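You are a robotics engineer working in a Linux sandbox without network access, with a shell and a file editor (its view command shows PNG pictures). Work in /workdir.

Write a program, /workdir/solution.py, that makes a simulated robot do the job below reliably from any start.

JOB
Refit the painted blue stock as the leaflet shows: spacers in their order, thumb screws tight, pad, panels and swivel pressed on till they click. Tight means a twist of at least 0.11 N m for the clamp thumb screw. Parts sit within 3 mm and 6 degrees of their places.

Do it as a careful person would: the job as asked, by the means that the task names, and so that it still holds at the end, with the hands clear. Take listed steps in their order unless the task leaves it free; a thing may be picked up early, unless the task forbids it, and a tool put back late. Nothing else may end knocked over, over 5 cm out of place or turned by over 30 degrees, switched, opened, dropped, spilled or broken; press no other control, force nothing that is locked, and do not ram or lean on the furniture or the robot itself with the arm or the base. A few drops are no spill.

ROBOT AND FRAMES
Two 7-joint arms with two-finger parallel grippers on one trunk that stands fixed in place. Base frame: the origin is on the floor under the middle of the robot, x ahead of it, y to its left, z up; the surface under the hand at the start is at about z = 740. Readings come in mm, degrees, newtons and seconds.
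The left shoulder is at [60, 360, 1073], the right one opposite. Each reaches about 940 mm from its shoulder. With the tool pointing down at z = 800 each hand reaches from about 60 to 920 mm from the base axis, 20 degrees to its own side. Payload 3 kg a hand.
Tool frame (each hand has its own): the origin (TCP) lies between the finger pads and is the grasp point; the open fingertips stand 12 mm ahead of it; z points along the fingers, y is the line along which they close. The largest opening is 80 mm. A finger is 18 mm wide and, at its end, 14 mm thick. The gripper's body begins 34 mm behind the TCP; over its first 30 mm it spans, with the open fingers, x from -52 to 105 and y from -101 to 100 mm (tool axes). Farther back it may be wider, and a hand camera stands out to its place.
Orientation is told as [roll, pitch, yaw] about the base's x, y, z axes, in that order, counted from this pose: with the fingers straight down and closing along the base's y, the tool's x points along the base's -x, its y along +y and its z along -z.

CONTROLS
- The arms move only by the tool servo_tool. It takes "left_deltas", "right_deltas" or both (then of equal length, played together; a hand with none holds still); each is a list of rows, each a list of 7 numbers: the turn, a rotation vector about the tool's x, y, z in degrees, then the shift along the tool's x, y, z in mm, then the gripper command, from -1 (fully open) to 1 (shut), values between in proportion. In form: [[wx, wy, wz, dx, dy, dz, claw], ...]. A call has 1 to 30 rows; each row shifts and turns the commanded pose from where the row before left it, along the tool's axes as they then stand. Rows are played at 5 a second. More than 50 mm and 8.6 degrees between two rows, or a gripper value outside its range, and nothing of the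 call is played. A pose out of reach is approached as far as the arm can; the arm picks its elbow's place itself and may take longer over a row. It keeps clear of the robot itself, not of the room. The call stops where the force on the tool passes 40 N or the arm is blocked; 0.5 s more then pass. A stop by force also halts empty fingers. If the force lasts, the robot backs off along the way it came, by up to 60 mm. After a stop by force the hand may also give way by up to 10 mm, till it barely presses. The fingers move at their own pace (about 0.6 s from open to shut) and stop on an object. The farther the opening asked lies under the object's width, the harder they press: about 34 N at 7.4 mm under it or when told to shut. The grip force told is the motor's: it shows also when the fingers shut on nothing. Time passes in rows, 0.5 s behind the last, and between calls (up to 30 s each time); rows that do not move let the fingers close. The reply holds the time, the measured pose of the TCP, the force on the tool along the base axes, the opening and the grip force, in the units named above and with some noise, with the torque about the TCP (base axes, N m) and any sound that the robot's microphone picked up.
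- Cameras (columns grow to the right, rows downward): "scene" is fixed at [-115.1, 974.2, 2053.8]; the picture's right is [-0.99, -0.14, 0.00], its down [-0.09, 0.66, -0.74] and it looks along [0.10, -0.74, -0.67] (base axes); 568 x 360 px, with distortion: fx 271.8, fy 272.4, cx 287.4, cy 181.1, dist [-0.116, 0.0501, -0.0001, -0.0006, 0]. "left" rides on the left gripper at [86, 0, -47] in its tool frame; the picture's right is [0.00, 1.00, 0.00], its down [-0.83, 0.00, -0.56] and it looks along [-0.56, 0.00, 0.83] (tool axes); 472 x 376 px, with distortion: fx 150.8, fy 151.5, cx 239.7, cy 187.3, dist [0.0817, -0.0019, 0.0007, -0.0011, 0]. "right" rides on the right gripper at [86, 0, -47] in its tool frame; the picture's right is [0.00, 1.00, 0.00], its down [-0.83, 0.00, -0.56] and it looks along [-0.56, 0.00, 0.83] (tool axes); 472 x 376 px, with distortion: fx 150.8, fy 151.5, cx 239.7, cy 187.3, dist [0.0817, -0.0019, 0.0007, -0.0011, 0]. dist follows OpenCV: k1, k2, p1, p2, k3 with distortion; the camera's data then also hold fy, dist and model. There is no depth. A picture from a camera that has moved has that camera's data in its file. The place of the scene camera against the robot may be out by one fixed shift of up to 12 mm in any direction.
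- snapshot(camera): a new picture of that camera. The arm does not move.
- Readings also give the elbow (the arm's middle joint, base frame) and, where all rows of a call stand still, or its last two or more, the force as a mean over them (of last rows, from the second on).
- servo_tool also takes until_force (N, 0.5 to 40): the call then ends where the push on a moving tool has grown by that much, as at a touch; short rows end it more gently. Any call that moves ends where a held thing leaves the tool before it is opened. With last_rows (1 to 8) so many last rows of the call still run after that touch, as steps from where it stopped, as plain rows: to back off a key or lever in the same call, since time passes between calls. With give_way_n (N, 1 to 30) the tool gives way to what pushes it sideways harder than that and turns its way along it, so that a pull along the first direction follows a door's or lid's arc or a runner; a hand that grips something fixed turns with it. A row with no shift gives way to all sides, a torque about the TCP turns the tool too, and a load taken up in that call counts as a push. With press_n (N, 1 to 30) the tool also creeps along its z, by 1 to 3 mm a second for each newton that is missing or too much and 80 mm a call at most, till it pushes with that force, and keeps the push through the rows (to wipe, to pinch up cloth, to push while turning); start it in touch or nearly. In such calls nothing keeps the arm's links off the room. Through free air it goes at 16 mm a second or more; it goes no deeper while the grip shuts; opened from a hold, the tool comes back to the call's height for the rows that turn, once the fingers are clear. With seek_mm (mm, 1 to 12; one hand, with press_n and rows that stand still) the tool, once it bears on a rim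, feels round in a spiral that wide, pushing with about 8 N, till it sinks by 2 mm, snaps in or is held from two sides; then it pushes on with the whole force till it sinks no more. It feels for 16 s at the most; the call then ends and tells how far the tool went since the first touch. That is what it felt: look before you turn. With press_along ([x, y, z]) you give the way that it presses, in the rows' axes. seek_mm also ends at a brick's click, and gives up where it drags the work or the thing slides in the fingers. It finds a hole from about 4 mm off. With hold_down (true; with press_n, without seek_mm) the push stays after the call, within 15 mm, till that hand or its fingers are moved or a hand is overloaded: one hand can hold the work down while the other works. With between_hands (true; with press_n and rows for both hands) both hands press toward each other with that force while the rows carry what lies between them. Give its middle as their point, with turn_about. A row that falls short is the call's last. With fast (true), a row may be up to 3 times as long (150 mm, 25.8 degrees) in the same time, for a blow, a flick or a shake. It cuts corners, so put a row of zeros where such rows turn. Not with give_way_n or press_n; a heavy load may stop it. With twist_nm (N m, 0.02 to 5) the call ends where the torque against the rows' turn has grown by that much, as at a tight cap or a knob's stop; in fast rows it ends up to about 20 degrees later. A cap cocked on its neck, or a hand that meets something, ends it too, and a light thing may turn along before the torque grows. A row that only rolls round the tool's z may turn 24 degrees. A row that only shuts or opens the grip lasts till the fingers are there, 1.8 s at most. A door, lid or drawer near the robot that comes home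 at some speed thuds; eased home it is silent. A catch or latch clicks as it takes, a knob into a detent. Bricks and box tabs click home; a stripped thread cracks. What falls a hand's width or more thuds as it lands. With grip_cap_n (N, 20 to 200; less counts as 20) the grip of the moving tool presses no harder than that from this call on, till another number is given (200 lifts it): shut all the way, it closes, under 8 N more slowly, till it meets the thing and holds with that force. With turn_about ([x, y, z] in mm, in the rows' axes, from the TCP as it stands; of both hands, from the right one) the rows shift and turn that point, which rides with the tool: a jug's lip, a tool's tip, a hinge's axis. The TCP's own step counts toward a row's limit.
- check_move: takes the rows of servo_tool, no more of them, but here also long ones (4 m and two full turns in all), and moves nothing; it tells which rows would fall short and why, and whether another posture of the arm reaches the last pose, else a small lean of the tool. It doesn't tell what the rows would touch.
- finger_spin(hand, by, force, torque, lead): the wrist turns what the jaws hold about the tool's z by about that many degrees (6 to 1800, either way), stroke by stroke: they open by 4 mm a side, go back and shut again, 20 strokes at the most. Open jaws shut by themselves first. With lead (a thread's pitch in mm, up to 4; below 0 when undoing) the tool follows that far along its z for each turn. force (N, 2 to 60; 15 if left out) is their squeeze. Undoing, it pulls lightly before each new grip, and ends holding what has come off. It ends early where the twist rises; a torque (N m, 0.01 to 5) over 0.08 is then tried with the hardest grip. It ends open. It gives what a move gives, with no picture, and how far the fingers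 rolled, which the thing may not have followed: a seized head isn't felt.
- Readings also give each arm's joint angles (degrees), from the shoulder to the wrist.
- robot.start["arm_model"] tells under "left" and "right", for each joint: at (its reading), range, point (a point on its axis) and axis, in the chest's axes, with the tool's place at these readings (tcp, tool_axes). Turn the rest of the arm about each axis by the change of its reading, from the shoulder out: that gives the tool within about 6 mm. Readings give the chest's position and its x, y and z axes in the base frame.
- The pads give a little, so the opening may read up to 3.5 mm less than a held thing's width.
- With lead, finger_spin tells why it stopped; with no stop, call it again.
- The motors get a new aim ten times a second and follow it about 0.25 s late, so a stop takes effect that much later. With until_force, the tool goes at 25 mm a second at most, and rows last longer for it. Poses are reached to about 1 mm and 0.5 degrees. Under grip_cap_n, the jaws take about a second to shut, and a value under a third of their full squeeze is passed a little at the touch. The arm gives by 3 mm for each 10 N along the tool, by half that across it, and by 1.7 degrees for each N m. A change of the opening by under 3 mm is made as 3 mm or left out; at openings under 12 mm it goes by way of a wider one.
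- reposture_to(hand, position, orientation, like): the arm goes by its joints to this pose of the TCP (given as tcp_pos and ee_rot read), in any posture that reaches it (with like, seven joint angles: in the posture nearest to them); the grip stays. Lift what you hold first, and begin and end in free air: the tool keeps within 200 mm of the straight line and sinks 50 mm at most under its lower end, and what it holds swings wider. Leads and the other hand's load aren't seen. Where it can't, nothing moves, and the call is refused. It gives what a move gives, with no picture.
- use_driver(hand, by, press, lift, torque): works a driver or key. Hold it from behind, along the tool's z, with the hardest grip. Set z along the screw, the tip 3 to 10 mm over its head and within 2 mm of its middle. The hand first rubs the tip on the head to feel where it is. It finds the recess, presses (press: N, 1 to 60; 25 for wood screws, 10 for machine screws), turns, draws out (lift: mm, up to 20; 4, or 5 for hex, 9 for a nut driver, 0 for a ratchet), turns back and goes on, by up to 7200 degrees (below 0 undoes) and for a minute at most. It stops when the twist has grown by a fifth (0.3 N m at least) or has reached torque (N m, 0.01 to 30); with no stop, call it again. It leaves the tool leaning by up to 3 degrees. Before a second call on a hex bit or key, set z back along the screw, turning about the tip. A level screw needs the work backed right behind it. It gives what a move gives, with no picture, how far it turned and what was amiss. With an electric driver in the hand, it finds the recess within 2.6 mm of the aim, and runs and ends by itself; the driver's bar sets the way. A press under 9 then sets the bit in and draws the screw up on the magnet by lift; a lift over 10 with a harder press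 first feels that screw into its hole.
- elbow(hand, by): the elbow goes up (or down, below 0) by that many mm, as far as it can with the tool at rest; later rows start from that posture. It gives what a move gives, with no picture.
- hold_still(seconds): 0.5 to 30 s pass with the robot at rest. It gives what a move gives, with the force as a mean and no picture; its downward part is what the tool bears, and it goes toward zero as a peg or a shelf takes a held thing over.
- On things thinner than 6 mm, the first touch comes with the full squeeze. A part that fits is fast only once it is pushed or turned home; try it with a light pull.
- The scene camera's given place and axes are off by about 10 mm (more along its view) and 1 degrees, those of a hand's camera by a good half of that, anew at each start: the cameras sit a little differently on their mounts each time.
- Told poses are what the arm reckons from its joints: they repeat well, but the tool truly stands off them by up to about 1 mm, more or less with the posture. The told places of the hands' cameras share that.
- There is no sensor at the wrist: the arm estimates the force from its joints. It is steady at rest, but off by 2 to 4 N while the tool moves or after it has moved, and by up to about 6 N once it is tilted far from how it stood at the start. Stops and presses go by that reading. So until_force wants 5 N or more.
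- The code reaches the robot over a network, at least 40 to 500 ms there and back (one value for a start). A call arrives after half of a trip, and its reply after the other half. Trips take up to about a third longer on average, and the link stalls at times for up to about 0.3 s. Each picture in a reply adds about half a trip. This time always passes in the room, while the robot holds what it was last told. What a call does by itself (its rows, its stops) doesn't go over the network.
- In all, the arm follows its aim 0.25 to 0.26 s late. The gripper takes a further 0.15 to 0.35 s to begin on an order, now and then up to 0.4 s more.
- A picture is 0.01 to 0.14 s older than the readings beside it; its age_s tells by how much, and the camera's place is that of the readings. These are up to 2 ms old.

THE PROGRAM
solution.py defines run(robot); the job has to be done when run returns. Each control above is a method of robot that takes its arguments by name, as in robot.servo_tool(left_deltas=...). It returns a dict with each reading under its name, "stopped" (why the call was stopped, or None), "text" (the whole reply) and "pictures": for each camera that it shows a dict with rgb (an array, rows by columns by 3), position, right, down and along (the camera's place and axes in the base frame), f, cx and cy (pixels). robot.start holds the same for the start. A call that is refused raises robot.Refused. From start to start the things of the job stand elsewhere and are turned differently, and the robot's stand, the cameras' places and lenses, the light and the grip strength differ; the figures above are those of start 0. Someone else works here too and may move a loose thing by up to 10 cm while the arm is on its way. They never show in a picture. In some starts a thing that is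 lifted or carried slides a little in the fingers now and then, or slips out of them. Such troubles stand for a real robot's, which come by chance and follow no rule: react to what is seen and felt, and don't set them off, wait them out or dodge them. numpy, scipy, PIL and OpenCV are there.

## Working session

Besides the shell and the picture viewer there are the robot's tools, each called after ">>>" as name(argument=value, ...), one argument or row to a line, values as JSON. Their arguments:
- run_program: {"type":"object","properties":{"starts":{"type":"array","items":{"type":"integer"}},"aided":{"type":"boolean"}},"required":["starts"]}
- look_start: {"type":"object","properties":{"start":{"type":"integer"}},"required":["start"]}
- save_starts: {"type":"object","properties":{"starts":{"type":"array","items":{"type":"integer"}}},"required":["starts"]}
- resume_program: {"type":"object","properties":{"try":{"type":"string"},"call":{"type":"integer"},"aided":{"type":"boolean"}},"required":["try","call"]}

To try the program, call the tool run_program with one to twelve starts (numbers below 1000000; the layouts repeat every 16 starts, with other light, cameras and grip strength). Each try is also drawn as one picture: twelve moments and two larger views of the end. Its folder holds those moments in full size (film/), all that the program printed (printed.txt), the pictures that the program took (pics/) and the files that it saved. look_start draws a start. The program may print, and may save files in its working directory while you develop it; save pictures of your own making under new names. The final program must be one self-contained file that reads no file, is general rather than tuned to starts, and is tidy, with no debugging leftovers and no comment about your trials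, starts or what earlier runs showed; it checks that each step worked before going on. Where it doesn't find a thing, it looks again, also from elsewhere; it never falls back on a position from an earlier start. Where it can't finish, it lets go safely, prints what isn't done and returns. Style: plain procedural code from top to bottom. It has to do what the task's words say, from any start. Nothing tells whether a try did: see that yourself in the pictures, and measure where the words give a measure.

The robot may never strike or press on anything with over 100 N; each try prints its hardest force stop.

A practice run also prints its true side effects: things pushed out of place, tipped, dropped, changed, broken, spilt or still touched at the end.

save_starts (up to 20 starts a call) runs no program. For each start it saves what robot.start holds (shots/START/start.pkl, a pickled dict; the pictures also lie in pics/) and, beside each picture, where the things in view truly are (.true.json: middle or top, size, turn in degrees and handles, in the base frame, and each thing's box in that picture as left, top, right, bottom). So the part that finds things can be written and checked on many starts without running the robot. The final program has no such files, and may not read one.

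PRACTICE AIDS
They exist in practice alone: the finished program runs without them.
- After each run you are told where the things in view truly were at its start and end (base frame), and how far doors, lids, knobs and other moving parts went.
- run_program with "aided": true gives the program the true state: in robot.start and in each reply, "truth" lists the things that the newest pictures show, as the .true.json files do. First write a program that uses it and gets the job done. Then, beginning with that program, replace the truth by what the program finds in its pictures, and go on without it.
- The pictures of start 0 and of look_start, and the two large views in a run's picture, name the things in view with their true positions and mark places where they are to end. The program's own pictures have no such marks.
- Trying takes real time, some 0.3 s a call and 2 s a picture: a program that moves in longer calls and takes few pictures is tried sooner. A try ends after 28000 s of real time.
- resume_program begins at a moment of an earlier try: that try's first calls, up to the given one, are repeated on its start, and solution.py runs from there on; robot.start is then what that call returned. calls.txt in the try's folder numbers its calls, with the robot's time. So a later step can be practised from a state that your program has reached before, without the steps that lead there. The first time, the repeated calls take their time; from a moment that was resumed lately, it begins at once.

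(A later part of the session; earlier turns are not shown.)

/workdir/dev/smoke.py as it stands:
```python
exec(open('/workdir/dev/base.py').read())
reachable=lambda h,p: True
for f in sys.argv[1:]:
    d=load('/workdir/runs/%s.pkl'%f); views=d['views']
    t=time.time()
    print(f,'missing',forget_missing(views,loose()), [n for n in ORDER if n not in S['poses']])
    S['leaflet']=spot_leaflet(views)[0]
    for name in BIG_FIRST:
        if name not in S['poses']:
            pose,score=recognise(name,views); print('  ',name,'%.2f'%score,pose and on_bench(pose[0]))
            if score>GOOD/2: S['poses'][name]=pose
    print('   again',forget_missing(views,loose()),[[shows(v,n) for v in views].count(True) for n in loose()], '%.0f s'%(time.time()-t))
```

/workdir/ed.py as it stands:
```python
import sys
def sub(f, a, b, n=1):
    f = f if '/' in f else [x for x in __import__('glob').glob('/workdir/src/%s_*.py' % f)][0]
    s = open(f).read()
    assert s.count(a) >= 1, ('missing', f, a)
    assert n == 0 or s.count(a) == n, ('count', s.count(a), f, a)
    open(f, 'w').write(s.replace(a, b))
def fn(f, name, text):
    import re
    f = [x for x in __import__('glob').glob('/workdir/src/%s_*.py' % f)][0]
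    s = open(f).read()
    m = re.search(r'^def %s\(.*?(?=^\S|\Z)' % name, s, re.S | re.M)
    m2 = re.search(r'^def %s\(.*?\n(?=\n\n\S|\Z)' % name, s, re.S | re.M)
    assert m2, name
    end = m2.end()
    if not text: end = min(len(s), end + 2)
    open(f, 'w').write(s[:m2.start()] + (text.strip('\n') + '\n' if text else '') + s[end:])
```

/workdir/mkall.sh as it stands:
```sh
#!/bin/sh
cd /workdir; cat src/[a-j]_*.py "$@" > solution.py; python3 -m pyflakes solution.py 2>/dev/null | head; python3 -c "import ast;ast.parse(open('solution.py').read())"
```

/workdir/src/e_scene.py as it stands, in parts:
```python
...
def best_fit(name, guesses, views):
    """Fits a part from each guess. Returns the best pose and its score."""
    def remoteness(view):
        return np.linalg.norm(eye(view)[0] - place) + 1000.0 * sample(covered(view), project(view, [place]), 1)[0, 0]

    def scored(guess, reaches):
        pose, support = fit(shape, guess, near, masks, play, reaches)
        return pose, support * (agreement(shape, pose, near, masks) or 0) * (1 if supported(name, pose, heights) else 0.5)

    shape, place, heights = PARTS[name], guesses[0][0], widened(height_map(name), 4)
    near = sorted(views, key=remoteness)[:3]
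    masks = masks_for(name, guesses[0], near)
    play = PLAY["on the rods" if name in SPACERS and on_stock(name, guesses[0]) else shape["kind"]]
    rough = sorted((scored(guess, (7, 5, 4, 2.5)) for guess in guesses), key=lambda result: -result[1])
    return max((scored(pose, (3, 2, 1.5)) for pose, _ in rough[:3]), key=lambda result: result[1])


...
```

```bash
cd /workdir && cat > /tmp/e.py <<'E'
import sys; sys.path.insert(0,'/workdir')
from ed import *
sub('e', '''    near = sorted(views, key=remoteness)[:3]
''', '''    near = sorted(views, key=remoteness)[:3]
    near = near[:2] + [view for view in near[2:] if remoteness(view) < 300]
''')
E
python3 /tmp/e.py; python3 dev/smoke.py 048_start9/survey021 048_start10/survey021 048_start8/survey020 048_start0/survey021 048_start3/survey021 | grep -v "again\|missing" | cut -c1-40 | paste - - - - - ; ./mkall.sh dev/trace.py
```

```text
   cheek rest 0.43 [-198.16 -317.74  770	   carbon panel 0.63 [103.17 237.57 751.	   rubber panel 0.80 [-195.04  348.97  7	   first thumb screw 0.28 [-216.74  -17.	   second thumb screw 0.22 [-42.07 372.0
   cheek rest 0.61 [-150.92 -203.78  771	   carbon panel 0.58 [112.43 258.72 754.	   rubber panel 0.78 [-122.24  108.72  7	   first thumb screw 0.62 [-193.66  343.	   second thumb screw 0.39 [-103.09  -48
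   cheek rest 0.51 [-135.63 -244.71  770	   carbon panel 0.57 [ 11.23 308.75 764.	   rubber panel 0.66 [-204.05   85.84  7	   first thumb screw 0.55 [-167.6   166.	   second thumb screw 0.45 [-197.96   31
   cheek rest 0.79 [-150.83 -469.92  769	   carbon panel 0.63 [ 69.07 277.1  762.	   rubber panel 0.71 [-92.07 254.31 760.	   first thumb screw 0.55 [-153.71   47.	   second thumb screw 0.24 [-116.78  349
   cheek rest 0.80 [-173.29 -425.47  769	   carbon panel 0.38 [127.84  57.61 747.	   rubber panel 0.69 [-63.2  324.36 760.	   first thumb screw 0.65 [-161.89   10.	   second thumb screw 0.32 [129.39 142.6
```

>>> run_program(
  starts=[8,9,10],
  aided=true,
)

```text
start 8: the program ran to its end; ended at 1434 s after 981 calls; force stops 1, the hardest at 40 N; side effects: none; picture: runs/050_start8/film.png
truly, at the start (base frame, mm): white butt spacer middle [535.0, -214.0, 771.0], turned 0.0 degrees; grey butt spacer middle [535.0, -109.0, 771.0], turned 0.0 degrees; orange butt spacer middle [535.0, -162.0, 771.0], turned 0.0 degrees; blue cheek rest middle [367.0, -49.0, 771.0], turned 85.0 degrees; black recoil pad middle [535.0, -268.0, 771.0], turned 0.0 degrees; clamp thumb screw middle [371.0, 358.0, 765.0], turned -6.0 degrees; clamp thumb screw middle [336.0, 214.0, 765.0], turned -55.0 degrees; carbon side panel middle [537.0, 502.0, 764.0], turned -140.0 degrees; rubber grip panel middle [321.0, 278.0, 756.0], turned 91.0 degrees; push button swivel middle [369.0, 395.0, 784.0], turned 0.0 degrees; blue butt stock middle [526.0, 192.0, 785.0], turned -90.0 degrees; beige work board middle [480.0, 120.0, 764.0], turned -90.0 degrees; stock leaflet middle [805.0, 179.0, 873.0], turned -101.0 degrees
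truly, at the end (base frame, mm): white butt spacer middle [525.0, 22.0, 784.0], turned -1.0 degrees; grey butt spacer middle [525.0, 14.0, 784.0], turned -1.0 degrees; orange butt spacer middle [525.0, 6.0, 784.0], turned -1.0 degrees; blue cheek rest middle [487.0, 120.0, 785.0], turned -91.0 degrees; black recoil pad middle [525.0, -11.0, 785.0], turned -1.0 degrees; clamp thumb screw middle [500.0, 159.0, 808.0], turned -148.0 degrees; clamp thumb screw middle [499.0, 81.0, 808.0], turned 167.0 degrees; carbon side panel middle [550.0, 146.0, 805.0], turned 89.0 degrees; rubber grip panel middle [553.0, 292.0, 806.0], turned 89.0 degrees; push button swivel middle [556.0, 49.0, 815.0], turned -91.0 degrees; blue butt stock middle [527.0, 194.0, 785.0], turned -91.0 degrees; beige work board middle [480.0, 121.0, 764.0], turned -90.0 degrees; stock leaflet middle [805.0, 179.0, 873.0], turned -101.0 degrees
done

start 9: the program ran to its end; ended at 1649 s after 1090 calls; force stops 0; side effects: none; picture: runs/050_start9/film.png
truly, at the start (base frame, mm): white butt spacer middle [685.0, -364.0, 771.0], turned 0.0 degrees; grey butt spacer middle [685.0, -259.0, 771.0], turned 0.0 degrees; orange butt spacer middle [685.0, -312.0, 771.0], turned 0.0 degrees; blue cheek rest middle [503.0, -279.0, 771.0], turned -100.0 degrees; black recoil pad middle [685.0, -418.0, 771.0], turned 0.0 degrees; clamp thumb screw middle [647.0, 413.0, 753.0], turned -7.0 degrees; clamp thumb screw middle [470.0, 35.0, 754.0], turned 132.0 degrees; carbon side panel middle [780.0, 280.0, 755.0], turned 31.0 degrees; rubber grip panel middle [482.0, 393.0, 757.0], turned -21.0 degrees; push button swivel middle [519.0, 245.0, 784.0], turned 0.0 degrees;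 blue butt stock middle [676.0, 42.0, 785.0], turned -90.0 degrees; beige work board middle [630.0, -30.0, 764.0], turned -90.0 degrees
truly, at the end (base frame, mm): white butt spacer middle [679.0, -127.0, 784.0], turned -1.0 degrees; grey butt spacer middle [679.0, -135.0, 784.0], turned -1.0 degrees; orange butt spacer middle [679.0, -143.0, 784.0], turned -1.0 degrees; blue cheek rest middle [639.0, -29.0, 785.0], turned -91.0 degrees; black recoil pad middle [679.0, -160.0, 785.0], turned -1.0 degrees; clamp thumb screw middle [652.0, -68.0, 808.0], turned -166.0 degrees; clamp thumb screw middle [653.0, 10.0, 808.0], turned -179.0 degrees; carbon side panel middle [703.0, -3.0, 805.0], turned 89.0 degrees; rubber grip panel middle [704.0, 143.0, 806.0], turned 89.0 degrees; push button swivel middle [710.0, -99.0, 815.0], turned -92.0 degrees; blue butt stock middle [679.0, 45.0, 785.0], turned -91.0 degrees; beige work board middle [631.0, -29.0, 764.0], turned -90.0 degrees; stock leaflet middle [963.0, -43.0, 873.0], turned -95.0 degrees
done

start 10: the program ran to its end; ended at 2174 s after 1550 calls; force stops 0; side effects: none; picture: runs/050_start10/film.png
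truly, at the start (base frame, mm): white butt spacer middle [685.0, -264.0, 771.0], turned 0.0 degrees; grey butt spacer middle [685.0, -159.0, 771.0], turned 0.0 degrees; orange butt spacer middle [685.0, -212.0, 771.0], turned 0.0 degrees; blue cheek rest middle [505.0, -42.0, 771.0], turned 41.0 degrees; black recoil pad middle [685.0, -318.0, 771.0], turned 0.0 degrees; clamp thumb screw middle [477.0, 475.0, 765.0], turned -105.0 degrees; clamp thumb screw middle [579.0, 106.0, 765.0], turned 53.0 degrees; carbon side panel middle [789.0, 401.0, 755.0], turned -163.0 degrees; rubber grip panel middle [554.0, 252.0, 762.0], turned 21.0 degrees; push button swivel middle [519.0, 345.0, 784.0], turned 0.0 degrees; blue butt stock middle [676.0, 142.0, 785.0], turned -90.0 degrees; beige work board middle [630.0, 70.0, 764.0], turned -90.0 degrees
truly, at the end (base frame, mm): white butt spacer middle [676.0, -29.0, 784.0], turned -1.0 degrees; grey butt spacer middle [676.0, -37.0, 784.0], turned -1.0 degrees; orange butt spacer middle [676.0, -45.0, 784.0], turned -1.0 degrees; blue cheek rest middle [639.0, 69.0, 785.0], turned -91.0 degrees; black recoil pad middle [675.0, -62.0, 785.0], turned -1.0 degrees; clamp thumb screw middle [651.0, 108.0, 808.0], turned 106.0 degrees; clamp thumb screw middle [650.0, 30.0, 808.0], turned 46.0 degrees; carbon side panel middle [701.0, 95.0, 805.0], turned -91.0 degrees; rubber grip panel middle [704.0, 241.0, 806.0], turned -91.0 degrees; push button swivel middle [707.0, -2.0, 815.0], turned -92.0 degrees; blue butt stock middle [678.0, 143.0, 785.0], turned -91.0 degrees; beige work board middle [630.0, 70.0, 764.0], turned -90.0 degrees; stock leaflet middle [933.0, -2.0, 873.0], turned -93.0 degrees
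trying again: the right hand cannot get a close look
trying again: the white spacer is not where it was
trying again: the right hand cannot get a close look
trying again: the fingers met something beside the first thumb screw
trying again: the fingers met something beside the first thumb screw
done
```

```bash
cd /workdir && python3 dg.py 050; awk '$1>=85 && $1<=420' runs/050_start10/log.txt | grep -v "feel\|press\|  stock" | cut -c1-200 | head -70
```

```text
050_start8 [' 980  1434 END real 869'] whit@114[Ch] grey@212[h] oran@282[h] reco@348[h] chee@490[h] firs@570[Ch] seco@674[hhhhhh] rubb@771[h] carb@846[hhS] swiv@918[hh]
      whi 1.0/0, gre 1.0/0, ora 1.0/0, rec 0.5/0, che 1.4/0, fir 0.7/0, sec 0.3/0, rub 0.3/0, car 0.5/0, swi 1.2/0
050_start9 ['1089  1649 END real 921'] whit@88[Ch] grey@186[h] oran@256[h] reco@329[hhhhhhh] chee@522[Ch] firs@632[hhh] seco@719[Chhhhhhhhhh] rubb@862[hhhhhh] carb@954[hh] swiv@1029[hhh]
      whi 1.2/0, gre 1.3/0, ora 1.5/0, rec 1.8/0, che 1.4/0, fir 0.3/0, sec 0.7/0, rub 0.7/0, car 0.5/0, swi 1.2/-1
050_start10 ['1549  2174 END real 1325'] whit@120[ !the right hand cannot get a close look [refit, bring, bring_spacer, fetch, locate, close_views] whit@206[ !the white spacer is not where it was [refit, bring, bring_spacer, fetch, locate]] whit@305[ !the right hand cannot get a close look [refit, bring, bring_spacer, fetch, locate, close_views] whit@401[h] grey@539[h] oran@658[h] reco@761[h] chee@903[Ch] firs@1033[ !the fingers met something beside the first thumb screw [refit, bring, drop_in, fetch, pick] firs@1064[ !the fingers met something beside the first thumb screw [refit, bring, drop_in, fetch, pick] firs@1125[hhhhhh] seco@1260[h] rubb@1345[h] carb@1412[h] swiv@1481[hhhh]
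      whi 1.0/0, gre 1.0/0, ora 1.0/0, rec 1.2/0, che 0.4/0, fir 0.7/0, sec 0.3/0, rub 0.3/0, car 0.5/0, swi 1.2/-1
  88    88    leaflet [ 162. -140.    0.] -3.1 score 0.61
  88    88    far cheek rest score 0.54 at [-151.2 -203.7  771.7] yaw 131.4 tilt 1.9 | err [ 2.3  0.5 -0.1] true yaw 41.0 tilt 0 pics [15]
  88    88    far carbon panel score 0.59 at [112.9 258.4 754.4] yaw -73.4 tilt 10.3 | err [-1.  1. -0.] true yaw -163.0 tilt 11 pics [15]
  88    88    far carbon panel score 0.59 at [112.8 258.3 754.4] yaw -73.4 tilt 10.3 | err [-1.  1. -0.] true yaw -163.0 tilt 11 pics [15]
  88    88    far carbon panel score 0.11 at [-128.8  134.2  760. ] yaw 20.4 tilt 6.1 | err [-242.8 -122.9    5.6] true yaw -163.0 tilt 11 pics [15]
  88    88    far rubber panel score 0.78 at [-121.7  109.   760.4] yaw -68.9 tilt 1.0 | err [-0.8  0.9  0.5] true yaw 21.0 tilt 0 pics [15]
  88    88    far first thumb screw score 0.38 at [-102.4  -48.8  764.9] yaw 117.9 tilt 95.0 | err [ 101.9 -369.4    1. ] true yaw -105.0 tilt 90 pics [15]
  88    88    far first thumb screw score 0.64 at [-193.1  343.3  765.7] yaw 74.2 tilt 86.1 | err [-1.1  1.4 -0.1] true yaw -105.0 tilt 90 pics [15]
  88    88    far second thumb screw score 0.38 at [-102.4  -48.8  764.9] yaw 117.9 tilt 95.0 | err [ 101.9 -369.4    1. ] true yaw -105.0 tilt 90 pics [15]
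 102   110    fit first thumb screw score 0.42 at [-193.7  343.6  766.4] yaw 145.9 tilt 89.1 | err [-1.1  1.4  1.2] true yaw -105.0 tilt 90 pics [22]
 103   110   carry first thumb screw to [-100.   245.   766.5] yaw -45
 103   110   pick left first thumb screw cost 22.3 lean [-19.7   9.8] yaw -26 at [19.4  0.   4. ] cant 0
 111   137    picked w 10.9
 114   140    inhand first thumb screw shift [0. 0. 0.] turn [0. 0. 0.] w 10.9 at [-100.   245.   826.2] yaw -134.9 tilt 66.7 | err [ 1.9  4.8 -3.7] true yaw 97.0 tilt 92 pic 26
 120   151 PART white spacer real 95
 133   161    fit cheek rest score 0.52 at [-153.6 -203.4  771.3] yaw 131.2 tilt 0.7 | err [-0.   0.9  0.6] true yaw 41.0 tilt 0 pics [27]
 134   161   nudge cheek rest from [-234.9 -205.4  766. ] (array([ 0., -0.,  0.]), -90.05181237744446) by [40. -0.  0.]
 157   218    fit cheek rest score 0.46 at [-122.3 -203.4  771. ] yaw 123.1 tilt 0.5 | err [2.  0.9 0.2] true yaw 33.0 tilt 0 pics [31]
 158   218   nudge cheek rest from [-109.2 -248.9  771.5] (array([ 0., -0.,  0.]), 104.94818762255557) by [-10.3  38.6   0. ]
 190   268    fit white spacer score 0.25 at [  12.  -406.8  772.2] yaw 0.1 tilt 0.9 | err [1.4 0.9 1.2] true yaw 0.0 tilt 90 pics [38]
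 190   268    fit white spacer score 0.22 at [  21.2 -406.8  772.2] yaw 0.1 tilt 0.9 | err [10.6  0.9  1.2] true yaw 0.0 tilt 90 pics [38]
 190   268    far white spacer score 0.43 at [ 146.2 -284.   768.9] yaw 89.6 tilt 27.2 | err [135.8 123.6  -2.1] true yaw 0.0 tilt 90 pics [38]
 190   268    fit white spacer score 0.01 at [ -39.  -265.9  770.2] yaw 32.4 tilt 1.7 | err [-49.4 141.9  -0.8] true yaw 0.0 tilt 90 pics [38]
 190   268    fit white spacer score 0.02 at [  23.7 -263.9  770.2] yaw 1.4 tilt 1.9 | err [ 13.3 143.9  -0.8] true yaw 0.0 tilt 90 pics [38]
 199   276    fit white spacer score 0.02 at [ 155.7 -282.9  752.3] yaw 87.8 tilt 21.5 | err [145.3 124.7 -18.7] true yaw 0.0 tilt 90 pics [41]
 199   276    fit white spacer score 0.08 at [ 105.3 -215.1  767.3] yaw -89.9 tilt 2.5 | err [ 94.9 192.5  -3.7] true yaw 0.0 tilt 90 pics [41]
 199   276    fit white spacer score 0.06 at [ 105.4 -240.7  766.4] yaw -89.8 tilt 2.5 | err [ 95.  167.   -4.6] true yaw 0.0 tilt 90 pics [41]
 199   276    fit white spacer score 0.17 at [ 166.7 -208.9  752.5] yaw 87.2 tilt 4.8 | err [156.3 198.7 -18.5] true yaw 0.0 tilt 90 pics [41]
 199   276    fit white spacer score 0.09 at [ 105.3 -185.6  769.5] yaw -89.8 tilt 3.2 | err [ 95.  222.   -1.5] true yaw 0.0 tilt 90 pics [41]
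 199   276    fit white spacer score 0.08 at [ 105.3 -215.1  767.3] yaw -89.9 tilt 2.5 | err [ 94.9 192.5  -3.7] true yaw 0.0 tilt 90 pics [41]
 199   276    fit white spacer score 0.06 at [ 105.4 -240.7  766.4] yaw -89.8 tilt 2.5 | err [ 95.  167.   -4.6] true yaw 0.0 tilt 90 pics [41]
 199   276    fit white spacer score 0.17 at [ 166.7 -208.9  752.5] yaw 87.2 tilt 4.8 | err [156.3 198.7 -18.5] true yaw 0.0 tilt 90 pics [41]
 199   276    fit white spacer score 0.09 at [ 105.3 -185.6  769.5] yaw -89.8 tilt 3.2 | err [ 95.  222.   -1.5] true yaw 0.0 tilt 90 pics [41]
 204   281 TROUBLE <run_path>.Trouble: the right hand cannot get a close look ['f', 'refit', 'bring', 'bring_spacer', 'fetch', 'locate', 'close_views']
 206   284 PART white spacer real 214
 206   284   survey
 235   308    leaflet [ 162. -144.    0.] -3.1 score 0.60
 235   308    far white spacer score 0.17 at [ 162.7 -163.5  761.7] yaw 87.8 tilt 17.2 | err [152.3 244.1  -9.3] true yaw 0.0 tilt 90 pics [44]
 235   308    far white spacer score 0.21 at [170.6 -77.4 759. ] yaw 87.7 tilt 8.9 | err [160.3 330.2 -12. ] true yaw 0.0 tilt 90 pics [44]
 235   308    far white spacer score 0.20 at [ 165.1 -121.4  766.2] yaw 88.1 tilt 7.1 | err [154.8 286.2  -4.8] true yaw 0.0 tilt 90 pics [44]
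 235   308    far white spacer score 0.27 at [ 154.6 -283.   765.1] yaw 87.8 tilt 16.8 | err [144.1 124.6  -5.9] true yaw 0.0 tilt 90 pics [44]
 247   319    fit cheek rest score 0.52 at [-132.3 -185.9  771.4] yaw 113.5 tilt 2.0 | err [-1.3  1.3  1.2] true yaw 23.0 tilt 0 pics [51]
 248   319   nudge cheek rest from [-147.1 -247.7  766. ] (array([ 0., -0.,  0.]), -105.05181237744445) by [10.4 38.6  0. ]
 272   371    fit cheek rest score 0.28 at [-121.5 -164.   768.1] yaw -74.7 tilt 1.0 | err [ 23.6 -36.6  -2.5] true yaw 15.0 tilt 0 pics [55]
 272   371    fit cheek rest score 0.33 at [-121.8 -170.7  771.6] yaw 105.2 tilt 3.7 | err [10.5  3.7  2.1] true yaw 15.0 tilt 0 pics [55]
 273   371   nudge cheek rest from [-121.1 -215.4  772. ] (array([ 0., -0.,  0.]), -90.05181237744446) by [ 0. 40.  0.]
 303   422    fit white spacer score 0.11 at [ 157.1 -282.8  759.2] yaw 87.5 tilt 15.4 | err [146.7 124.8 -11.8] true yaw 0.0 tilt 90 pics [62]
 303   422    fit white spacer score 0.09 at [ 106.3 -209.9  768.9] yaw -89.9 tilt 0.6 | err [ 95.9 197.8  -2.1] true yaw 0.0 tilt 90 pics [62]
 303   422    fit white spacer score 0.07 at [ 106.3 -240.4  767.5] yaw -89.9 tilt 0.3 | err [ 95.8 167.2  -3.5] true yaw 0.0 tilt 90 pics [62]
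 303   422    fit white spacer score 0.09 at [ 106.3 -209.9  768.9] yaw -89.9 tilt 0.6 | err [ 95.9 197.8  -2.1] true yaw 0.0 tilt 90 pics [62]
 303   422    fit white spacer score 0.07 at [ 106.3 -240.4  767.5] yaw -89.9 tilt 0.3 | err [ 95.8 167.2  -3.5] true yaw 0.0 tilt 90 pics [62]
 303   422 TROUBLE <run_path>.Trouble: the white spacer is not where it was ['f', 'refit', 'bring', 'bring_spacer', 'fetch', 'locate']
 305   425 PART white spacer real 311
 305   425   survey
 334   451    leaflet [ 162. -136.    0.] -3.1 score 0.61
 334   451    far white spacer score 0.16 at [  12.2 -407.1  774.5] yaw 0.0 tilt 0.2 | err [1.7 0.6 3.5] true yaw 0.0 tilt 90 pics [64]
 334   451    far white spacer score 0.29 at [ 157.7 -233.3  766.3] yaw 88.0 tilt 12.4 | err [147.2 174.4  -4.7] true yaw 0.0 tilt 90 pics [64]
 334   451    far white spacer score 0.27 at [164.4 -71.8 764.1] yaw 87.9 tilt 13.1 | err [154.2 335.8  -6.9] true yaw 0.0 tilt 90 pics [64]
 334   451    far white spacer score 0.26 at [ 163.4 -143.1  758.8] yaw 88.3 tilt 17.1 | err [153.1 264.5 -12.2] true yaw 0.0 tilt 90 pics [64]
 346   463    fit cheek rest score 0.26 at [-120.6 -138.1  769.4] yaw -73.3 tilt 2.0 | err [ 28.1 -33.6  -2.5] true yaw 17.0 tilt 0 pics [71]
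 346   463    fit cheek rest score 0.26 at [-120.7 -138.1  769.4] yaw -73.4 tilt 2.0 | err [ 28.  -33.6  -2.4] true yaw 17.0 tilt 0 pics [71]
 347   463   nudge cheek rest from [-71.9 -81.2 777.9] (array([-12., -16.,   0.]), -135.05181237744446) by [-28.3 -28.3   0. ]
 368   494    fit cheek rest score 0.46 at [-141.5 -159.4  770.6] yaw 108.8 tilt 0.7 | err [-0.8  0.6 -0.1] true yaw 19.0 tilt 0 pics [75]
 369   494   nudge cheek rest from [-129.8 -202.3  773.4] (array([ 0., -0.,  0.]), -165.05181237744446) by [-10.3  38.6   0. ]
 399   545 TROUBLE <run_path>.Trouble: the right hand cannot get a close look ['f', 'refit', 'bring', 'bring_spacer', 'fetch', 'locate', 'close_views']
 401   548 PART white spacer real 382
 401   548   survey
```

>>> run_program(
  starts=[11,12,13,14,15,3],
  aided=true,
)

```text
start 11: the program ran to its end; ended at 1754 s after 1225 calls; force stops 0; side effects: none; picture: runs/051_start11/film.png
truly, at the start (base frame, mm): white butt spacer middle [585.0, -364.0, 771.0], turned 0.0 degrees; grey butt spacer middle [585.0, -259.0, 771.0], turned 0.0 degrees; orange butt spacer middle [585.0, -312.0, 771.0], turned 0.0 degrees; blue cheek rest middle [432.0, -436.0, 771.0], turned 103.0 degrees; black recoil pad middle [585.0, -418.0, 771.0], turned 0.0 degrees; clamp thumb screw middle [526.0, 247.0, 765.0], turned 147.0 degrees; clamp thumb screw middle [481.0, 343.0, 761.0], turned 156.0 degrees; carbon side panel middle [415.0, 144.0, 760.0], turned -77.0 degrees; rubber grip panel middle [662.0, 319.0, 763.0], turned -47.0 degrees; push button swivel middle [419.0, 245.0, 784.0], turned 0.0 degrees; blue butt stock middle [576.0, 43.0, 785.0], turned -90.0 degrees; beige work board middle [530.0, -30.0, 764.0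], turned -90.0 degrees; brass rod guide middle [665.0, 495.0, 767.0], turned -90.0 degrees
truly, at the end (base frame, mm): white butt spacer middle [576.0, -127.0, 784.0], turned -1.0 degrees; grey butt spacer middle [576.0, -135.0, 784.0], turned -1.0 degrees; orange butt spacer middle [575.0, -144.0, 784.0], turned -1.0 degrees; blue cheek rest middle [538.0, -29.0, 785.0], turned -91.0 degrees; black recoil pad middle [575.0, -161.0, 785.0], turned -1.0 degrees; clamp thumb screw middle [551.0, 9.0, 808.0], turned 166.0 degrees; clamp thumb screw middle [549.0, -69.0, 808.0], turned -164.0 degrees; carbon side panel middle [600.0, -4.0, 805.0], turned -91.0 degrees; rubber grip panel middle [603.0, 142.0, 806.0], turned -91.0 degrees; push button swivel middle [607.0, -100.0, 815.0], turned -92.0 degrees; blue butt stock middle [577.0, 44.0, 785.0], turned -91.0 degrees; beige work board middle [530.0, -29.0, 764.0], turned -90.0 degrees; stock leaflet middle [870.0, 2.0, 873.0], turned -108.0 degrees
trying again: the cheek rest has slipped
done

start 12: the program ran to its end; ended at 1447 s after 955 calls; force stops 0; side effects: none; picture: runs/051_start12/film.png
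truly, at the start (base frame, mm): white butt spacer middle [635.0, -264.0, 771.0], turned 0.0 degrees; grey butt spacer middle [635.0, -159.0, 771.0], turned 0.0 degrees; orange butt spacer middle [635.0, -212.0, 771.0], turned 0.0 degrees; blue cheek rest middle [470.0, -28.0, 771.0], turned 66.0 degrees; black recoil pad middle [635.0, -318.0, 771.0], turned 0.0 degrees; clamp thumb screw middle [535.0, 351.0, 766.0], turned -147.0 degrees; clamp thumb screw middle [508.0, 258.0, 766.0], turned -112.0 degrees; carbon side panel middle [743.0, 431.0, 755.0], turned 129.0 degrees; rubber grip panel middle [632.0, 403.0, 762.0], turned 132.0 degrees; push button swivel middle [469.0, 345.0, 784.0], turned 0.0 degrees; blue butt stock middle [626.0, 143.0, 785.0], turned -90.0 degrees; beige work board middle [580.0, 70.0, 764.0], turned -90.0 degrees; stock leaflet middle [911.0, 48.0, 873.0], turned -93.0 degrees
truly, at the end (base frame, mm): white butt spacer middle [626.0, -28.0, 784.0], turned -1.0 degrees; grey butt spacer middle [626.0, -36.0, 784.0], turned -1.0 degrees; orange butt spacer middle [626.0, -44.0, 784.0], turned -1.0 degrees; blue cheek rest middle [586.0, 70.0, 785.0], turned -91.0 degrees; black recoil pad middle [625.0, -61.0, 785.0], turned -1.0 degrees; clamp thumb screw middle [599.0, 31.0, 808.0], turned 166.0 degrees; clamp thumb screw middle [600.0, 109.0, 808.0], turned -158.0 degrees; carbon side panel middle [650.0, 96.0, 805.0], turned 89.0 degrees; rubber grip panel middle [651.0, 242.0, 806.0], turned 90.0 degrees; push button swivel middle [656.0, 0.0, 815.0], turned -91.0 degrees; blue butt stock middle [626.0, 144.0, 785.0], turned -91.0 degrees; beige work board middle [580.0, 71.0, 764.0], turned -90.0 degrees; stock leaflet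 middle [911.0, 48.0, 873.0], turned -93.0 degrees
done

start 13: the program ran to its end; ended at 1881 s after 1490 calls; force stops 0; side effects: none; picture: runs/051_start13/film.png
truly, at the start (base frame, mm): white butt spacer middle [635.0, -264.0, 771.0], turned 0.0 degrees; grey butt spacer middle [635.0, -159.0, 771.0], turned 0.0 degrees; orange butt spacer middle [635.0, -212.0, 771.0], turned 0.0 degrees; blue cheek rest middle [469.0, -338.0, 771.0], turned 114.0 degrees; black recoil pad middle [635.0, -318.0, 771.0], turned 0.0 degrees; clamp thumb screw middle [616.0, 449.0, 765.0], turned -62.0 degrees; clamp thumb screw middle [517.0, 158.0, 765.0], turned 10.0 degrees; carbon side panel middle [729.0, 435.0, 756.0], turned -177.0 degrees; rubber grip panel middle [482.0, 258.0, 762.0], turned 125.0 degrees; push button swivel middle [469.0, 345.0, 784.0], turned 0.0 degrees; blue butt stock middle [626.0, 143.0, 785.0], turned -90.0 degrees; beige work board middle [580.0, 70.0, 764.0], turned -90.0 degrees; stock leaflet middle [918.0, 30.0, 873.0], turned -88.0 degrees
truly, at the end (base frame, mm): white butt spacer middle [624.0, -28.0, 784.0], turned -1.0 degrees; grey butt spacer middle [624.0, -36.0, 784.0], turned -1.0 degrees; orange butt spacer middle [624.0, -44.0, 784.0], turned -1.0 degrees; blue cheek rest middle [586.0, 70.0, 785.0], turned -90.0 degrees; black recoil pad middle [624.0, -61.0, 785.0], turned -1.0 degrees; clamp thumb screw middle [599.0, 108.0, 808.0], turned 133.0 degrees; clamp thumb screw middle [598.0, 30.0, 808.0], turned 166.0 degrees; carbon side panel middle [649.0, 96.0, 805.0], turned 89.0 degrees; rubber grip panel middle [651.0, 242.0, 806.0], turned 89.0 degrees; push button swivel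 middle [655.0, -1.0, 815.0], turned -93.0 degrees; blue butt stock middle [625.0, 144.0, 785.0], turned -91.0 degrees; beige work board middle [580.0, 71.0, 764.0], turned -90.0 degrees; stock leaflet middle [918.0, 30.0, 873.0], turned -88.0 degrees
trying again: the rubber panel did not find its holes
trying again: the rubber panel did not find its holes
done

start 14: the program ran to its end; ended at 1479 s after 1030 calls; force stops 0; side effects: none; picture: runs/051_start14/film.png
truly, at the start (base frame, mm): white butt spacer middle [585.0, -364.0, 771.0], turned 0.0 degrees; grey butt spacer middle [585.0, -259.0, 771.0], turned 0.0 degrees; orange butt spacer middle [585.0, -312.0, 771.0], turned 0.0 degrees; blue cheek rest middle [419.0, 22.0, 771.0], turned 163.0 degrees; black recoil pad middle [585.0, -418.0, 771.0], turned 0.0 degrees; clamp thumb screw middle [531.0, 268.0, 765.0], turned 119.0 degrees; clamp thumb screw middle [690.0, 341.0, 765.0], turned -45.0 degrees; carbon side panel middle [630.0, 320.0, 764.0], turned -90.0 degrees; rubber grip panel middle [496.0, 356.0, 762.0], turned 88.0 degrees; push button swivel middle [419.0, 245.0, 784.0], turned 0.0 degrees; blue butt stock middle [576.0, 43.0, 785.0], turned -90.0 degrees; beige work board middle [530.0, -30.0, 764.0], turned -90.0 degrees; stock leaflet middle [842.0, -49.0, 873.0], turned -89.0 degrees
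truly, at the end (base frame, mm): white butt spacer middle [575.0, -126.0, 784.0], turned -1.0 degrees; grey butt spacer middle [575.0, -134.0, 784.0], turned -1.0 degrees; orange butt spacer middle [575.0, -142.0, 784.0], turned -1.0 degrees; blue cheek rest middle [537.0, -28.0, 785.0], turned -91.0 degrees; black recoil pad middle [575.0, -159.0, 785.0], turned -1.0 degrees; clamp thumb screw middle [550.0, 11.0, 808.0], turned 135.0 degrees; clamp thumb screw middle [549.0, -67.0, 808.0], turned 78.0 degrees; carbon side panel middle [599.0, -2.0, 805.0], turned -91.0 degrees; rubber grip panel middle [601.0, 144.0, 806.0], turned 89.0 degrees; push button swivel middle [606.0, -98.0, 815.0], turned -94.0 degrees; blue butt stock middle [576.0, 46.0, 785.0], turned -91.0 degrees; beige work board middle [530.0, -28.0, 764.0], turned -90.0 degrees; stock leaflet middle [842.0, -49.0, 873.0], turned -89.0 degrees
trying again: the recoil pad has slipped
done

start 15: the program ran to its end; ended at 1647 s after 1225 calls; force stops 0; side effects: none; picture: runs/051_start15/film.png
truly, at the start (base frame, mm): white butt spacer middle [635.0, -314.0, 771.0], turned 0.0 degrees; grey butt spacer middle [635.0, -209.0, 771.0], turned 0.0 degrees; orange butt spacer middle [635.0, -262.0, 771.0], turned 0.0 degrees; blue cheek rest middle [480.0, 9.0, 771.0], turned 118.0 degrees; black recoil pad middle [635.0, -368.0, 771.0], turned 0.0 degrees; clamp thumb screw middle [592.0, 300.0, 766.0], turned -168.0 degrees; clamp thumb screw middle [504.0, 348.0, 766.0], turned -15.0 degrees; carbon side panel middle [746.0, 376.0, 755.0], turned 41.0 degrees; rubber grip panel middle [484.0, 162.0, 762.0], turned 160.0 degrees; blue butt stock middle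 [626.0, 92.0, 785.0], turned -90.0 degrees; beige work board middle [580.0, 20.0, 764.0], turned -90.0 degrees; stock leaflet middle [908.0, 17.0, 873.0], turned -84.0 degrees; wooden rod handle middle [860.0, 495.0, 811.0], turned -90.0 degrees
truly, at the end (base frame, mm): white butt spacer middle [629.0, -78.0, 784.0], turned 0.0 degrees; grey butt spacer middle [629.0, -86.0, 784.0], turned 0.0 degrees; orange butt spacer middle [628.0, -94.0, 784.0], turned 0.0 degrees; blue cheek rest middle [588.0, 19.0, 785.0], turned -90.0 degrees; black recoil pad middle [628.0, -112.0, 785.0], turned 0.0 degrees; clamp thumb screw middle [602.0, 58.0, 808.0], turned 155.0 degrees; clamp thumb screw middle [601.0, -20.0, 808.0], turned -164.0 degrees; carbon side panel middle [651.0, 46.0, 805.0], turned 90.0 degrees; rubber grip panel middle [652.0, 192.0, 806.0], turned 89.0 degrees; push button swivel middle [659.0, -51.0, 815.0], turned -91.0 degrees; blue butt stock middle [628.0, 93.0, 785.0], turned -90.0 degrees; beige work board middle [580.0, 20.0, 764.0], turned -90.0 degrees; stock leaflet middle [908.0, 17.0, 873.0], turned -84.0 degrees
trying again: the swivel did not find its holes
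done

start 3: the program ran to its end; ended at 2323 s after 1588 calls; force stops 0; side effects: none; picture: runs/051_start3/film.png
truly, at the start (base frame, mm): white butt spacer middle [635.0, -364.0, 771.0], turned 0.0 degrees; grey butt spacer middle [635.0, -259.0, 771.0], turned 0.0 degrees; orange butt spacer middle [635.0, -312.0, 771.0], turned 0.0 degrees; blue cheek rest middle [458.0, -405.0, 771.0], turned -170.0 degrees; black recoil pad middle [635.0, -418.0, 771.0], turned 0.0 degrees; clamp thumb screw middle [766.0, 186.0, 749.0], turned -37.0 degrees; clamp thumb screw middle [477.0, 54.0, 766.0], turned 89.0 degrees; carbon side panel middle [755.0, 100.0, 748.0], turned -87.0 degrees; rubber grip panel middle [563.0, 367.0, 762.0], turned -144.0 degrees; push button swivel middle [469.0, 245.0, 784.0], turned 0.0 degrees; blue butt stock middle [626.0, 43.0, 785.0], turned -90.0 degrees; beige work board middle [580.0, -30.0, 764.0], turned -90.0 degrees
truly, at the end (base frame, mm): white butt spacer middle [625.0, -128.0, 784.0], turned -1.0 degrees; grey butt spacer middle [624.0, -136.0, 784.0], turned -1.0 degrees; orange butt spacer middle [624.0, -144.0, 784.0], turned -1.0 degrees; blue cheek rest middle [587.0, -30.0, 785.0], turned -91.0 degrees; black recoil pad middle [624.0, -161.0, 785.0], turned -1.0 degrees; clamp thumb screw middle [598.0, -69.0, 808.0], turned 135.0 degrees; clamp thumb screw middle [600.0, 9.0, 808.0], turned 76.0 degrees; carbon side panel middle [743.0, 193.0, 748.0], turned -90.0 degrees; rubber grip panel middle [654.0, 141.0, 806.0], turned -92.0 degrees; push button swivel middle [470.0, 246.0, 784.0], turned 0.0 degrees; blue butt stock middle [627.0, 44.0, 785.0], turned -91.0 degrees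; beige work board middle [580.0, -29.0, 764.0], turned -90.0 degrees; stock leaflet middle [894.0, -57.0, 873.0], turned -87.0 degrees; patch tin middle [715.0, 590.0, 767.0], turned -90.0 degrees
trying again: the carbon panel cannot be gripped for its seat
trying again: the carbon panel cannot be gripped for its seat
trying again: the carbon panel cannot be gripped for its seat
trying again: the carbon panel cannot be gripped for its seat
```

```bash
cd /workdir && python3 dg.py 051 | sed 's/h\{12,\}/h*/g' | cut -c1-700; awk '/PART rubber/{f=1} /PART carbon/{f=0} f' runs/051_start13/log.txt | awk '/feel/{n++; if(n>4) next} !/feel/{n=0} {print}' | cut -c1-200
```

```text
051_start3 [] whit@88[h] grey@154[h] oran@223[h] reco@298[h] chee@444[Ch] firs@558[h] seco@638[Ch] rubb@742[hh] carb@812[ !the carbon panel cannot be gripped for its seat [refit, bring, drop_in, fetch]] carb@987[ !the carbon panel cannot be gripped for its seat [refit, bring, drop_in, fetch]] carb@1189[ !the carbon panel cannot be gripped for its seat [refit, bring, drop_in, fetch]]
      
051_start11 ['1224  1754 END real 1122'] whit@87[h] grey@161[h] oran@225[h] reco@294[h*] chee@722[S !the cheek rest has slipped [refit, bring, bring_cheek_rest, slide_in, level, touch_down, tra] chee@761[h] firs@845[Chhh] seco@955[h] rubb@1028[hhh] carb@1100[h] swiv@1165[h]
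      whi 1.0/0, gre 1.0/0, ora 1.0/0, rec 0.5/0, che 0.8/0, fir 0.3/0, sec 0.3/0, rub 0.3/0, car 0.5/0, swi 1.2/-1
051_start12 [' 954  1446 END real 841'] whit@87[Ch] grey@181[h] oran@254[h] reco@321[h] chee@464[h] firs@538[Ch] seco@647[Ch] rubb@763[h] carb@824[h] swiv@890[hh]
      whi 1.2/0, gre 1.3/0, ora 1.5/0, rec 0.8/0, che 1.4/0, fir 0.3/0, sec 0.7/0, rub 0.7/1, car 0.5/0, swi 1.2/0
051_start13 ['1489  1881 END real 1121'] whit@87[h] grey@152[hhh] oran@226[h] reco@294[hhh] chee@459[Ch] firs@567[hhhhhhhhhhh] seco@689[hhh] rubb@771[h* !the rubber panel did not find its holes [refit, bring, drop_in, hop]] rubb@1010[h* !the rubber panel did not find its holes [refit, bring, drop_in, hop]] rubb@1267[h] carb@1362[hh] swiv@1431[h]
      whi 1.0/0, gre 1.0/0, ora 1.0/0, rec 0.8/0, che 0.4/1, fir 1.0/0, sec 1.0/0, rub 0.3/0, car 0.5/0, swi 1.2/-2
051_start14 ['1029  1479 END real 918'] whit@117[h] grey@190[hhhhh] oran@277[h] reco@345[S !the recoil pad has slipped [refit, bring, bring_pad, level, touch_down, travel, check_grip]] reco@378[h] chee@509[h*] firs@633[Ch] seco@747[hh] rubb@835[hhh] carb@907[h] swiv@971[h]
      whi 1.0/0, gre 1.0/0, ora 1.0/0, rec 0.8/0, che 0.4/0, fir 0.3/0, sec 0.7/0, rub 0.7/0, car 0.5/0, swi 1.2/-3
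051_start15 ['1224  1647 END real 994'] whit@87[h] grey@156[h] oran@223[h] reco@294[h] chee@432[Ch] firs@539[hh] seco@620[Ch] rubb@727[h*] carb@855[h] swiv@922[h* !the swivel did not find its holes [refit, bring, drop_in, hop]] swiv@1134[hh]
      whi 1.0/0, gre 1.0/0, ora 1.8/0, rec 1.8/0, che 2.7/0, fir 0.5/0, sec 1.3/0, rub 0.6/-1, car 1.3/0, swi 1.3/-1
 771  1173 PART rubber panel real 700
 783  1181    stock [ -0.3   1.2 784.6] yaw -0.7 err [ 0.9 -0.8 -0.4] yaw -1.0
 795  1189    fit rubber panel score 0.71 at [-143.6  115.9  760.1] yaw 34.9 tilt 0.3 | err [ 0.5 -1.3  0.2] true yaw 125.0 tilt 0 pics [109]
 796  1189   pick left rubber panel cost 2.0 lean [0.1 0.3] yaw -55 at [ 0.  0. 14.] cant 0
 802  1200    picked w 54.9
 807  1205    inhand rubber panel shift [-0.   0.3  0.5] turn [-0.2 -0.4 -0.2] w 57.1 at [ 26.   99.4 823.6] yaw -0.4 tilt 0.3 | err [ 0.  -0.6 -0.3] true yaw 89.0 tilt 0 pic 113
 811  1209      feel left [ -0.   -0.  -13.5] went 4.9 at [ 25.2  99.1 824.8] F [-2.  -1.2 -0.4] stop
 814  1213      feel left [ -0.   -0.  -13.5] went 4.9 at [ 24.6  98.9 824.8] F [ 0.  -0.8 -0.7] stop
 821  1220      feel left [ -0.   -0.  -13.5] went 3.7 at [ 24.6 100.2 826. ] F [ 0.  -2.8  0.5] stop
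 828  1226      feel left [ -0.   -0.  -13.5] went 3.3 at [ 25.5  97.6 826.4] F [-1.6 -2.9  2.6] stop
 996  1396 TROUBLE <run_path>.Trouble: the rubber panel did not find its holes ['f', 'refit', 'bring', 'drop_in', 'hop']
1000  1400    inhand rubber panel shift [ 0.1 -0.1  0.2] turn [ 0.1 -0.3  0.4] w 57.1 at [-143.7  115.2  811.2] yaw 34.7 tilt 0.2 | err [ 0.3 -1.1  0.3] true yaw 124.0 tilt 0 pic 114
1006  1409      feel left [ -0.  -0. -21.] went 15.2 at [-144.3  115.6  774.5] F [-0.3 -1.9  0.6] stop
1010  1415 PART rubber panel real 851
1010  1415   survey
1039  1439    leaflet [ 194. -120.    0.] 1.6 score 0.59
1052  1451    stock [ -0.2   1.3 784.2] yaw -0.7 err [ 0.9 -0.8 -0.8] yaw -1.0
1065  1461    fit rubber panel score 0.62 at [-144.6  115.5  760.4] yaw 35.0 tilt 0.6 | err [ 0.4 -0.8  0.5] true yaw 124.0 tilt 0 pics [125]
1066  1461   pick left rubber panel cost 2.0 lean [0.2 0.5] yaw -55 at [ 0.  0. 14.] cant 0
1072  1471    picked w 54.9
1077  1476    inhand rubber panel shift [0.  0.1 0.7] turn [-0.3 -0.2 -0. ] w 57.1 at [ 25.7  99.6 822.8] yaw -0.9 tilt 0.2 | err [-0.3 -1.4 -0.1] true yaw 88.0 tilt 0 pic 129
1082  1481      feel left [ -0.   -0.  -13.5] went 3.8 at [ 25.1  98.7 825.7] F [ 0.1 -2.  -0.2] stop
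1089  1488      feel left [ -0.   -0.  -13.5] went 2.8 at [ 24.1  97.5 826.7] F [-0.8 -1.7  0.4] stop
1095  1494      feel left [ -0.   -0.  -13.5] went 3.0 at [ 24.2 100.3 826.5] F [ 0.1 -2.  -1. ] stop
1102  1500      feel left [ -0.   -0.  -13.5] went 3.3 at [ 25.6  98.3 826.2] F [-0.2 -1.6  0.4] stop
1257  1650 TROUBLE <run_path>.Trouble: the rubber panel did not find its holes ['f', 'refit', 'bring', 'drop_in', 'hop']
1261  1654    inhand rubber panel shift [ 0.1 -0.   0.6] turn [ 0.2 -0.6  0.4] w 57.1 at [-144.6  114.7  811.1] yaw 34.7 tilt 0.4 | err [ 0.4 -0.5  0.2] true yaw 124.0 tilt 0 pic 130
1263  1660      feel left [ -0.  -0. -21.] went 15.8 at [-143.9  115.5  774.8] F [-1.8 -2.8  0.1] stop
1267  1667 PART rubber panel real 1000
1267  1667   survey
1296  1691    leaflet [ 194. -116.    0.] 1.6 score 0.62
1309  1704    stock [ -0.2   1.3 784.1] yaw -0.6 err [ 0.9 -0.8 -0.9] yaw -1.0
1322  1712    fit rubber panel score 0.67 at [-144.3  115.6  759.9] yaw 35.2 tilt 0.4 | err [ 0.7 -0.6 -0. ] true yaw 125.0 tilt 0 pics [141]
1323  1712   pick left rubber panel cost 2.0 lean [0.2 0.3] yaw -55 at [ 0.  0. 14.] cant 0
1329  1723    picked w 54.9
1334  1728    inhand rubber panel shift [-0.   0.3 -0.4] turn [ 0.2 -0.7 -0.1] w 57.1 at [ 25.6  99.6 824.4] yaw -0.6 tilt 0.7 | err [ 0.6 -0.5  0.5] true yaw 89.0 tilt 1 pic 145
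1340  1734      feel left [ -0.   -0.  -13.5] went 9.7 at [ 24.6  99.2 818.7] F [ 0.5 -2.1  1.4] stop
1347  1744      feel left [ -0.  -0. -16.] went 9.7 at [ 25.5  99.1 829.3] F [ 0.3 -1.3  0.2] stop
1348  1745      press left 14 at [ 25.6  99.1 829. ] F [-4.4  0.1 14.4]
1349  1745       heard: snap
1349  1747      press left 22 at [ 25.3  99.  828.3] F [-9.4 -0.3 23.6]
1362  1757    stock [ -0.2   1.2 784.3] yaw -0.6 err [ 1.  -0.9 -0.7] yaw -1.0
1362  1757    fit rubber panel score 0.80 at [ 24.8  99.4 803.9] yaw -1.2 tilt 1.9 | err [-0.1 -0.7 -0. ] true yaw 89.0 tilt 0 pics [146]
1362  1757   home rubber panel
```

```bash
cd /workdir && awk '/PART swivel/{f=1} /FINAL/{f=0} f' runs/051_start15/log.txt | awk '/feel/{n++; if(n>4) next} !/feel/{n=0} {print}' | cut -c1-200; echo;  awk '/PART carbon/{f++} f==1' runs/051_start3/log.txt | awk '/feel/{n++; if(n>4) next} !/feel/{n=0} {print}' | cut -c1-200 | head -40
```

```text
 922  1339 PART swivel real 822
 934  1348    stock [  1.6   1.3 785. ] yaw -0.3 err [ 0.4 -0.6  0. ] yaw 0.0
 946  1356    fit swivel score 0.44 at [-155.9  202.3  779.7] yaw 89.7 tilt 0.3 | err [ 1.5 -0.2  1.4] true yaw 0.0 tilt 0 pics [136]
 947  1356   pick left swivel cost 0.0 lean [-0.2  0.2] yaw 11 at [0.  0.  8.5] cant 0
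 952  1364    picked w 12.6
 958  1371    inhand swivel shift [0. 0. 0.] turn [0. 0. 0.] w 12.6 at [  33.4 -143.3  832.7] yaw -0.4 tilt 0.2 | err [-0.2 -1.3  0.4] true yaw -91.0 tilt 1 pic 140
 964  1377      feel left [ -0.   -0.  -13.5] went 3.9 at [  33.6 -143.7  826.7] F [-0.5  1.4  0. ] stop
 967  1381      feel left [ -0.   -0.  -13.5] went 3.9 at [  32.9 -144.4  826.7] F [ 0.7 -0.1 -1.6] stop
 974  1387      feel left [ -0.   -0.  -13.5] went 4.4 at [  33.6 -142.8  826.2] F [ 1.3 -0.4 -1.5] stop
 977  1391      feel left [ -0.   -0.  -13.5] went 3.3 at [  34.4 -144.5  827.3] F [ 0.7  0.6 -2.5] stop
1123  1546 TROUBLE <run_path>.Trouble: the swivel did not find its holes ['f', 'refit', 'bring', 'drop_in', 'hop']
1127  1552    inhand swivel shift [-0.   0.1 -1.1] turn [0.  0.6 0.1] w 12.6 at [-156.2  202.1  818. ] yaw 89.4 tilt 0.9 | err [ 1.3 -0.3  0.7] true yaw -2.0 tilt 1 pic 141
1130  1558      feel left [ -0.  -0. -21.] went 15.1 at [-156.   202.5  787. ] F [-0.4  0.8 -1.5] stop
1134  1564 PART swivel real 949
1134  1564   survey
1163  1586    leaflet [186. -88.   0.] 5.8 score 0.61
1176  1599    stock [  1.3   1.5 785.2] yaw -0.2 err [ 0.1 -0.4  0.2] yaw 0.0
1189  1608    fit swivel score 0.43 at [-155.3  202.   779.6] yaw 88.0 tilt 0.3 | err [ 2.1 -0.4  1.3] true yaw -2.0 tilt 0 pics [152]
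1190  1608   pick left swivel cost 0.0 lean [-0.2  0.2] yaw 9 at [0.  0.  8.5] cant 0
1195  1615    picked w 12.6
1201  1623    inhand swivel shift [0. 0. 0.] turn [0. 0. 0.] w 12.6 at [  33.9 -142.5  831.7] yaw -0.5 tilt 0.1 | err [ 0.3 -1.5  0.4] true yaw -91.0 tilt 1 pic 156
1203  1626      feel left [ -0.   -0.  -13.5] went 5.0 at [  33.1 -143.5  825.7] F [-0.4  0.5 -0.6] stop
1206  1631      feel left [ -0.   -0.  -13.5] went 11.8 at [  32.5 -144.3  818.9] F [-0.7  1.4  0.9] stop
1207  1631       heard: snap
1207  1632      press left 12 at [  32.9 -144.2  817.2] F [-4.2  6.  10.2]
1223  1644    stock [  1.6   1.2 785.2] yaw -0.2 err [0.4 0.3 0.2] yaw 0.0
1223  1644    fit swivel score 0.43 at [  33.3 -144.   810.4] yaw 7.2 tilt 6.9 | err [ 1.3 -0.9  1. ] true yaw -91.0 tilt 0 pics [157]
1223  1644   home swivel
1224  1647 END real 994

 812  1304 PART carbon panel real 773
 824  1314    stock [  1.3   0.6 784.5] yaw -1.6 err [ 0.7  0.  -0.5] yaw -1.0
 838  1326    fit carbon panel score 0.54 at [129.1  57.6 747.4] yaw 3.1 tilt 26.9 | err [ 0.8  0.8 -0.1] true yaw -87.0 tilt 29 pics [125]
 839  1326   nudge carbon panel from [133.4 -18.4 764.4] (array([ 0.,  7., -0.]), 13.925046717905936) by [  0.1 100.    0. ]
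 845  1345      feel left [  0.1 100.    0. ] went 100.9 at [134.6  82.5 763.9] F [ 0.8 -0.2  0.3] 
 862  1360    fit carbon panel score 0.57 at [122.5 151.8 747.4] yaw 6.5 tilt 27.1 | err [ 0.3  0.  -0.1] true yaw -84.0 tilt 29 pics [129]
 863  1360   nudge carbon panel from [130.8 152.8 778.2] (array([ 0., -0.,  0.]), -173.25309247003625) by [-17.9  -2.1 -10. ]
 870  1378      feel left [-17.9  -2.1 -10. ] went 15.0 at [116.4 151.3 773.4] F [-0.5  0.8  2.4] stop
 888  1397    fit carbon panel score 0.53 at [120.2 152.1 747.5] yaw 3.4 tilt 27.1 | err [-0.   0.4 -0. ] true yaw -86.0 tilt 29 pics [133]
 889  1397   nudge carbon panel from [128.5 152.9 778.2] (array([ 0., -0.,  0.]), -174.62789644381985) by [-17.9  -1.7 -10. ]
 899  1416      feel left [-17.9  -1.7 -10. ] went 12.7 at [116.5 151.9 773.8] F [-1.1 -1.5  3.7] stop
 917  1435    fit carbon panel score 0.60 at [118.9 152.1 747.4] yaw 2.4 tilt 27.0 | err [ 0.7  0.4 -0.1] true yaw -87.0 tilt 29 pics [137]
 918  1435   nudge carbon panel from [127.2 152.7 778.2] (array([ 0., -0.,  0.]), -176.4113727756603) by [-18.   -1.1 -10. ]
 928  1455      feel left [-18.   -1.1 -10. ] went 15.2 at [112.7 151.1 773.3] F [ 0.5 -1.3  2.9] stop
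 946  1474    fit carbon panel score 0.61 at [116.8 151.8 747.2] yaw 0.5 tilt 26.8 | err [ 0.6  0.  -0.3] true yaw -89.0 tilt 29 pics [141]
 947  1474   nudge carbon panel from [125.2 151.9 778.2] (array([ 0., -0.,  0.]), -178.79606620269183) by [-18.   -0.4 -10. ]
 957  1494      feel left [-18.   -0.4 -10. ] went 13.9 at [112.2 151.4 773.1] F [1.6 0.1 4.7] stop
 975  1513    fit carbon panel score 0.61 at [116.3 151.8 747.4] yaw 0.1 tilt 27.5 | err [ 0.2  1.  -0. ] true yaw -90.0 tilt 29 pics [145]
 976  1513   nudge carbon panel from [124.6 151.9 778.2] (array([ 0., -0.,  0.]), -179.21219840007046) by [-18.   -0.2 -10. ]
 983  1531      feel left [-18.   -0.2 -10. ] went 15.3 at [109.9 151.6 773.3] F [-1.1  0.1  4.3] stop
 985  1533 TROUBLE <run_path>.Trouble: the carbon panel cannot be gripped for its seat ['f', 'refit', 'bring', 'drop_in', 'fetch']
```

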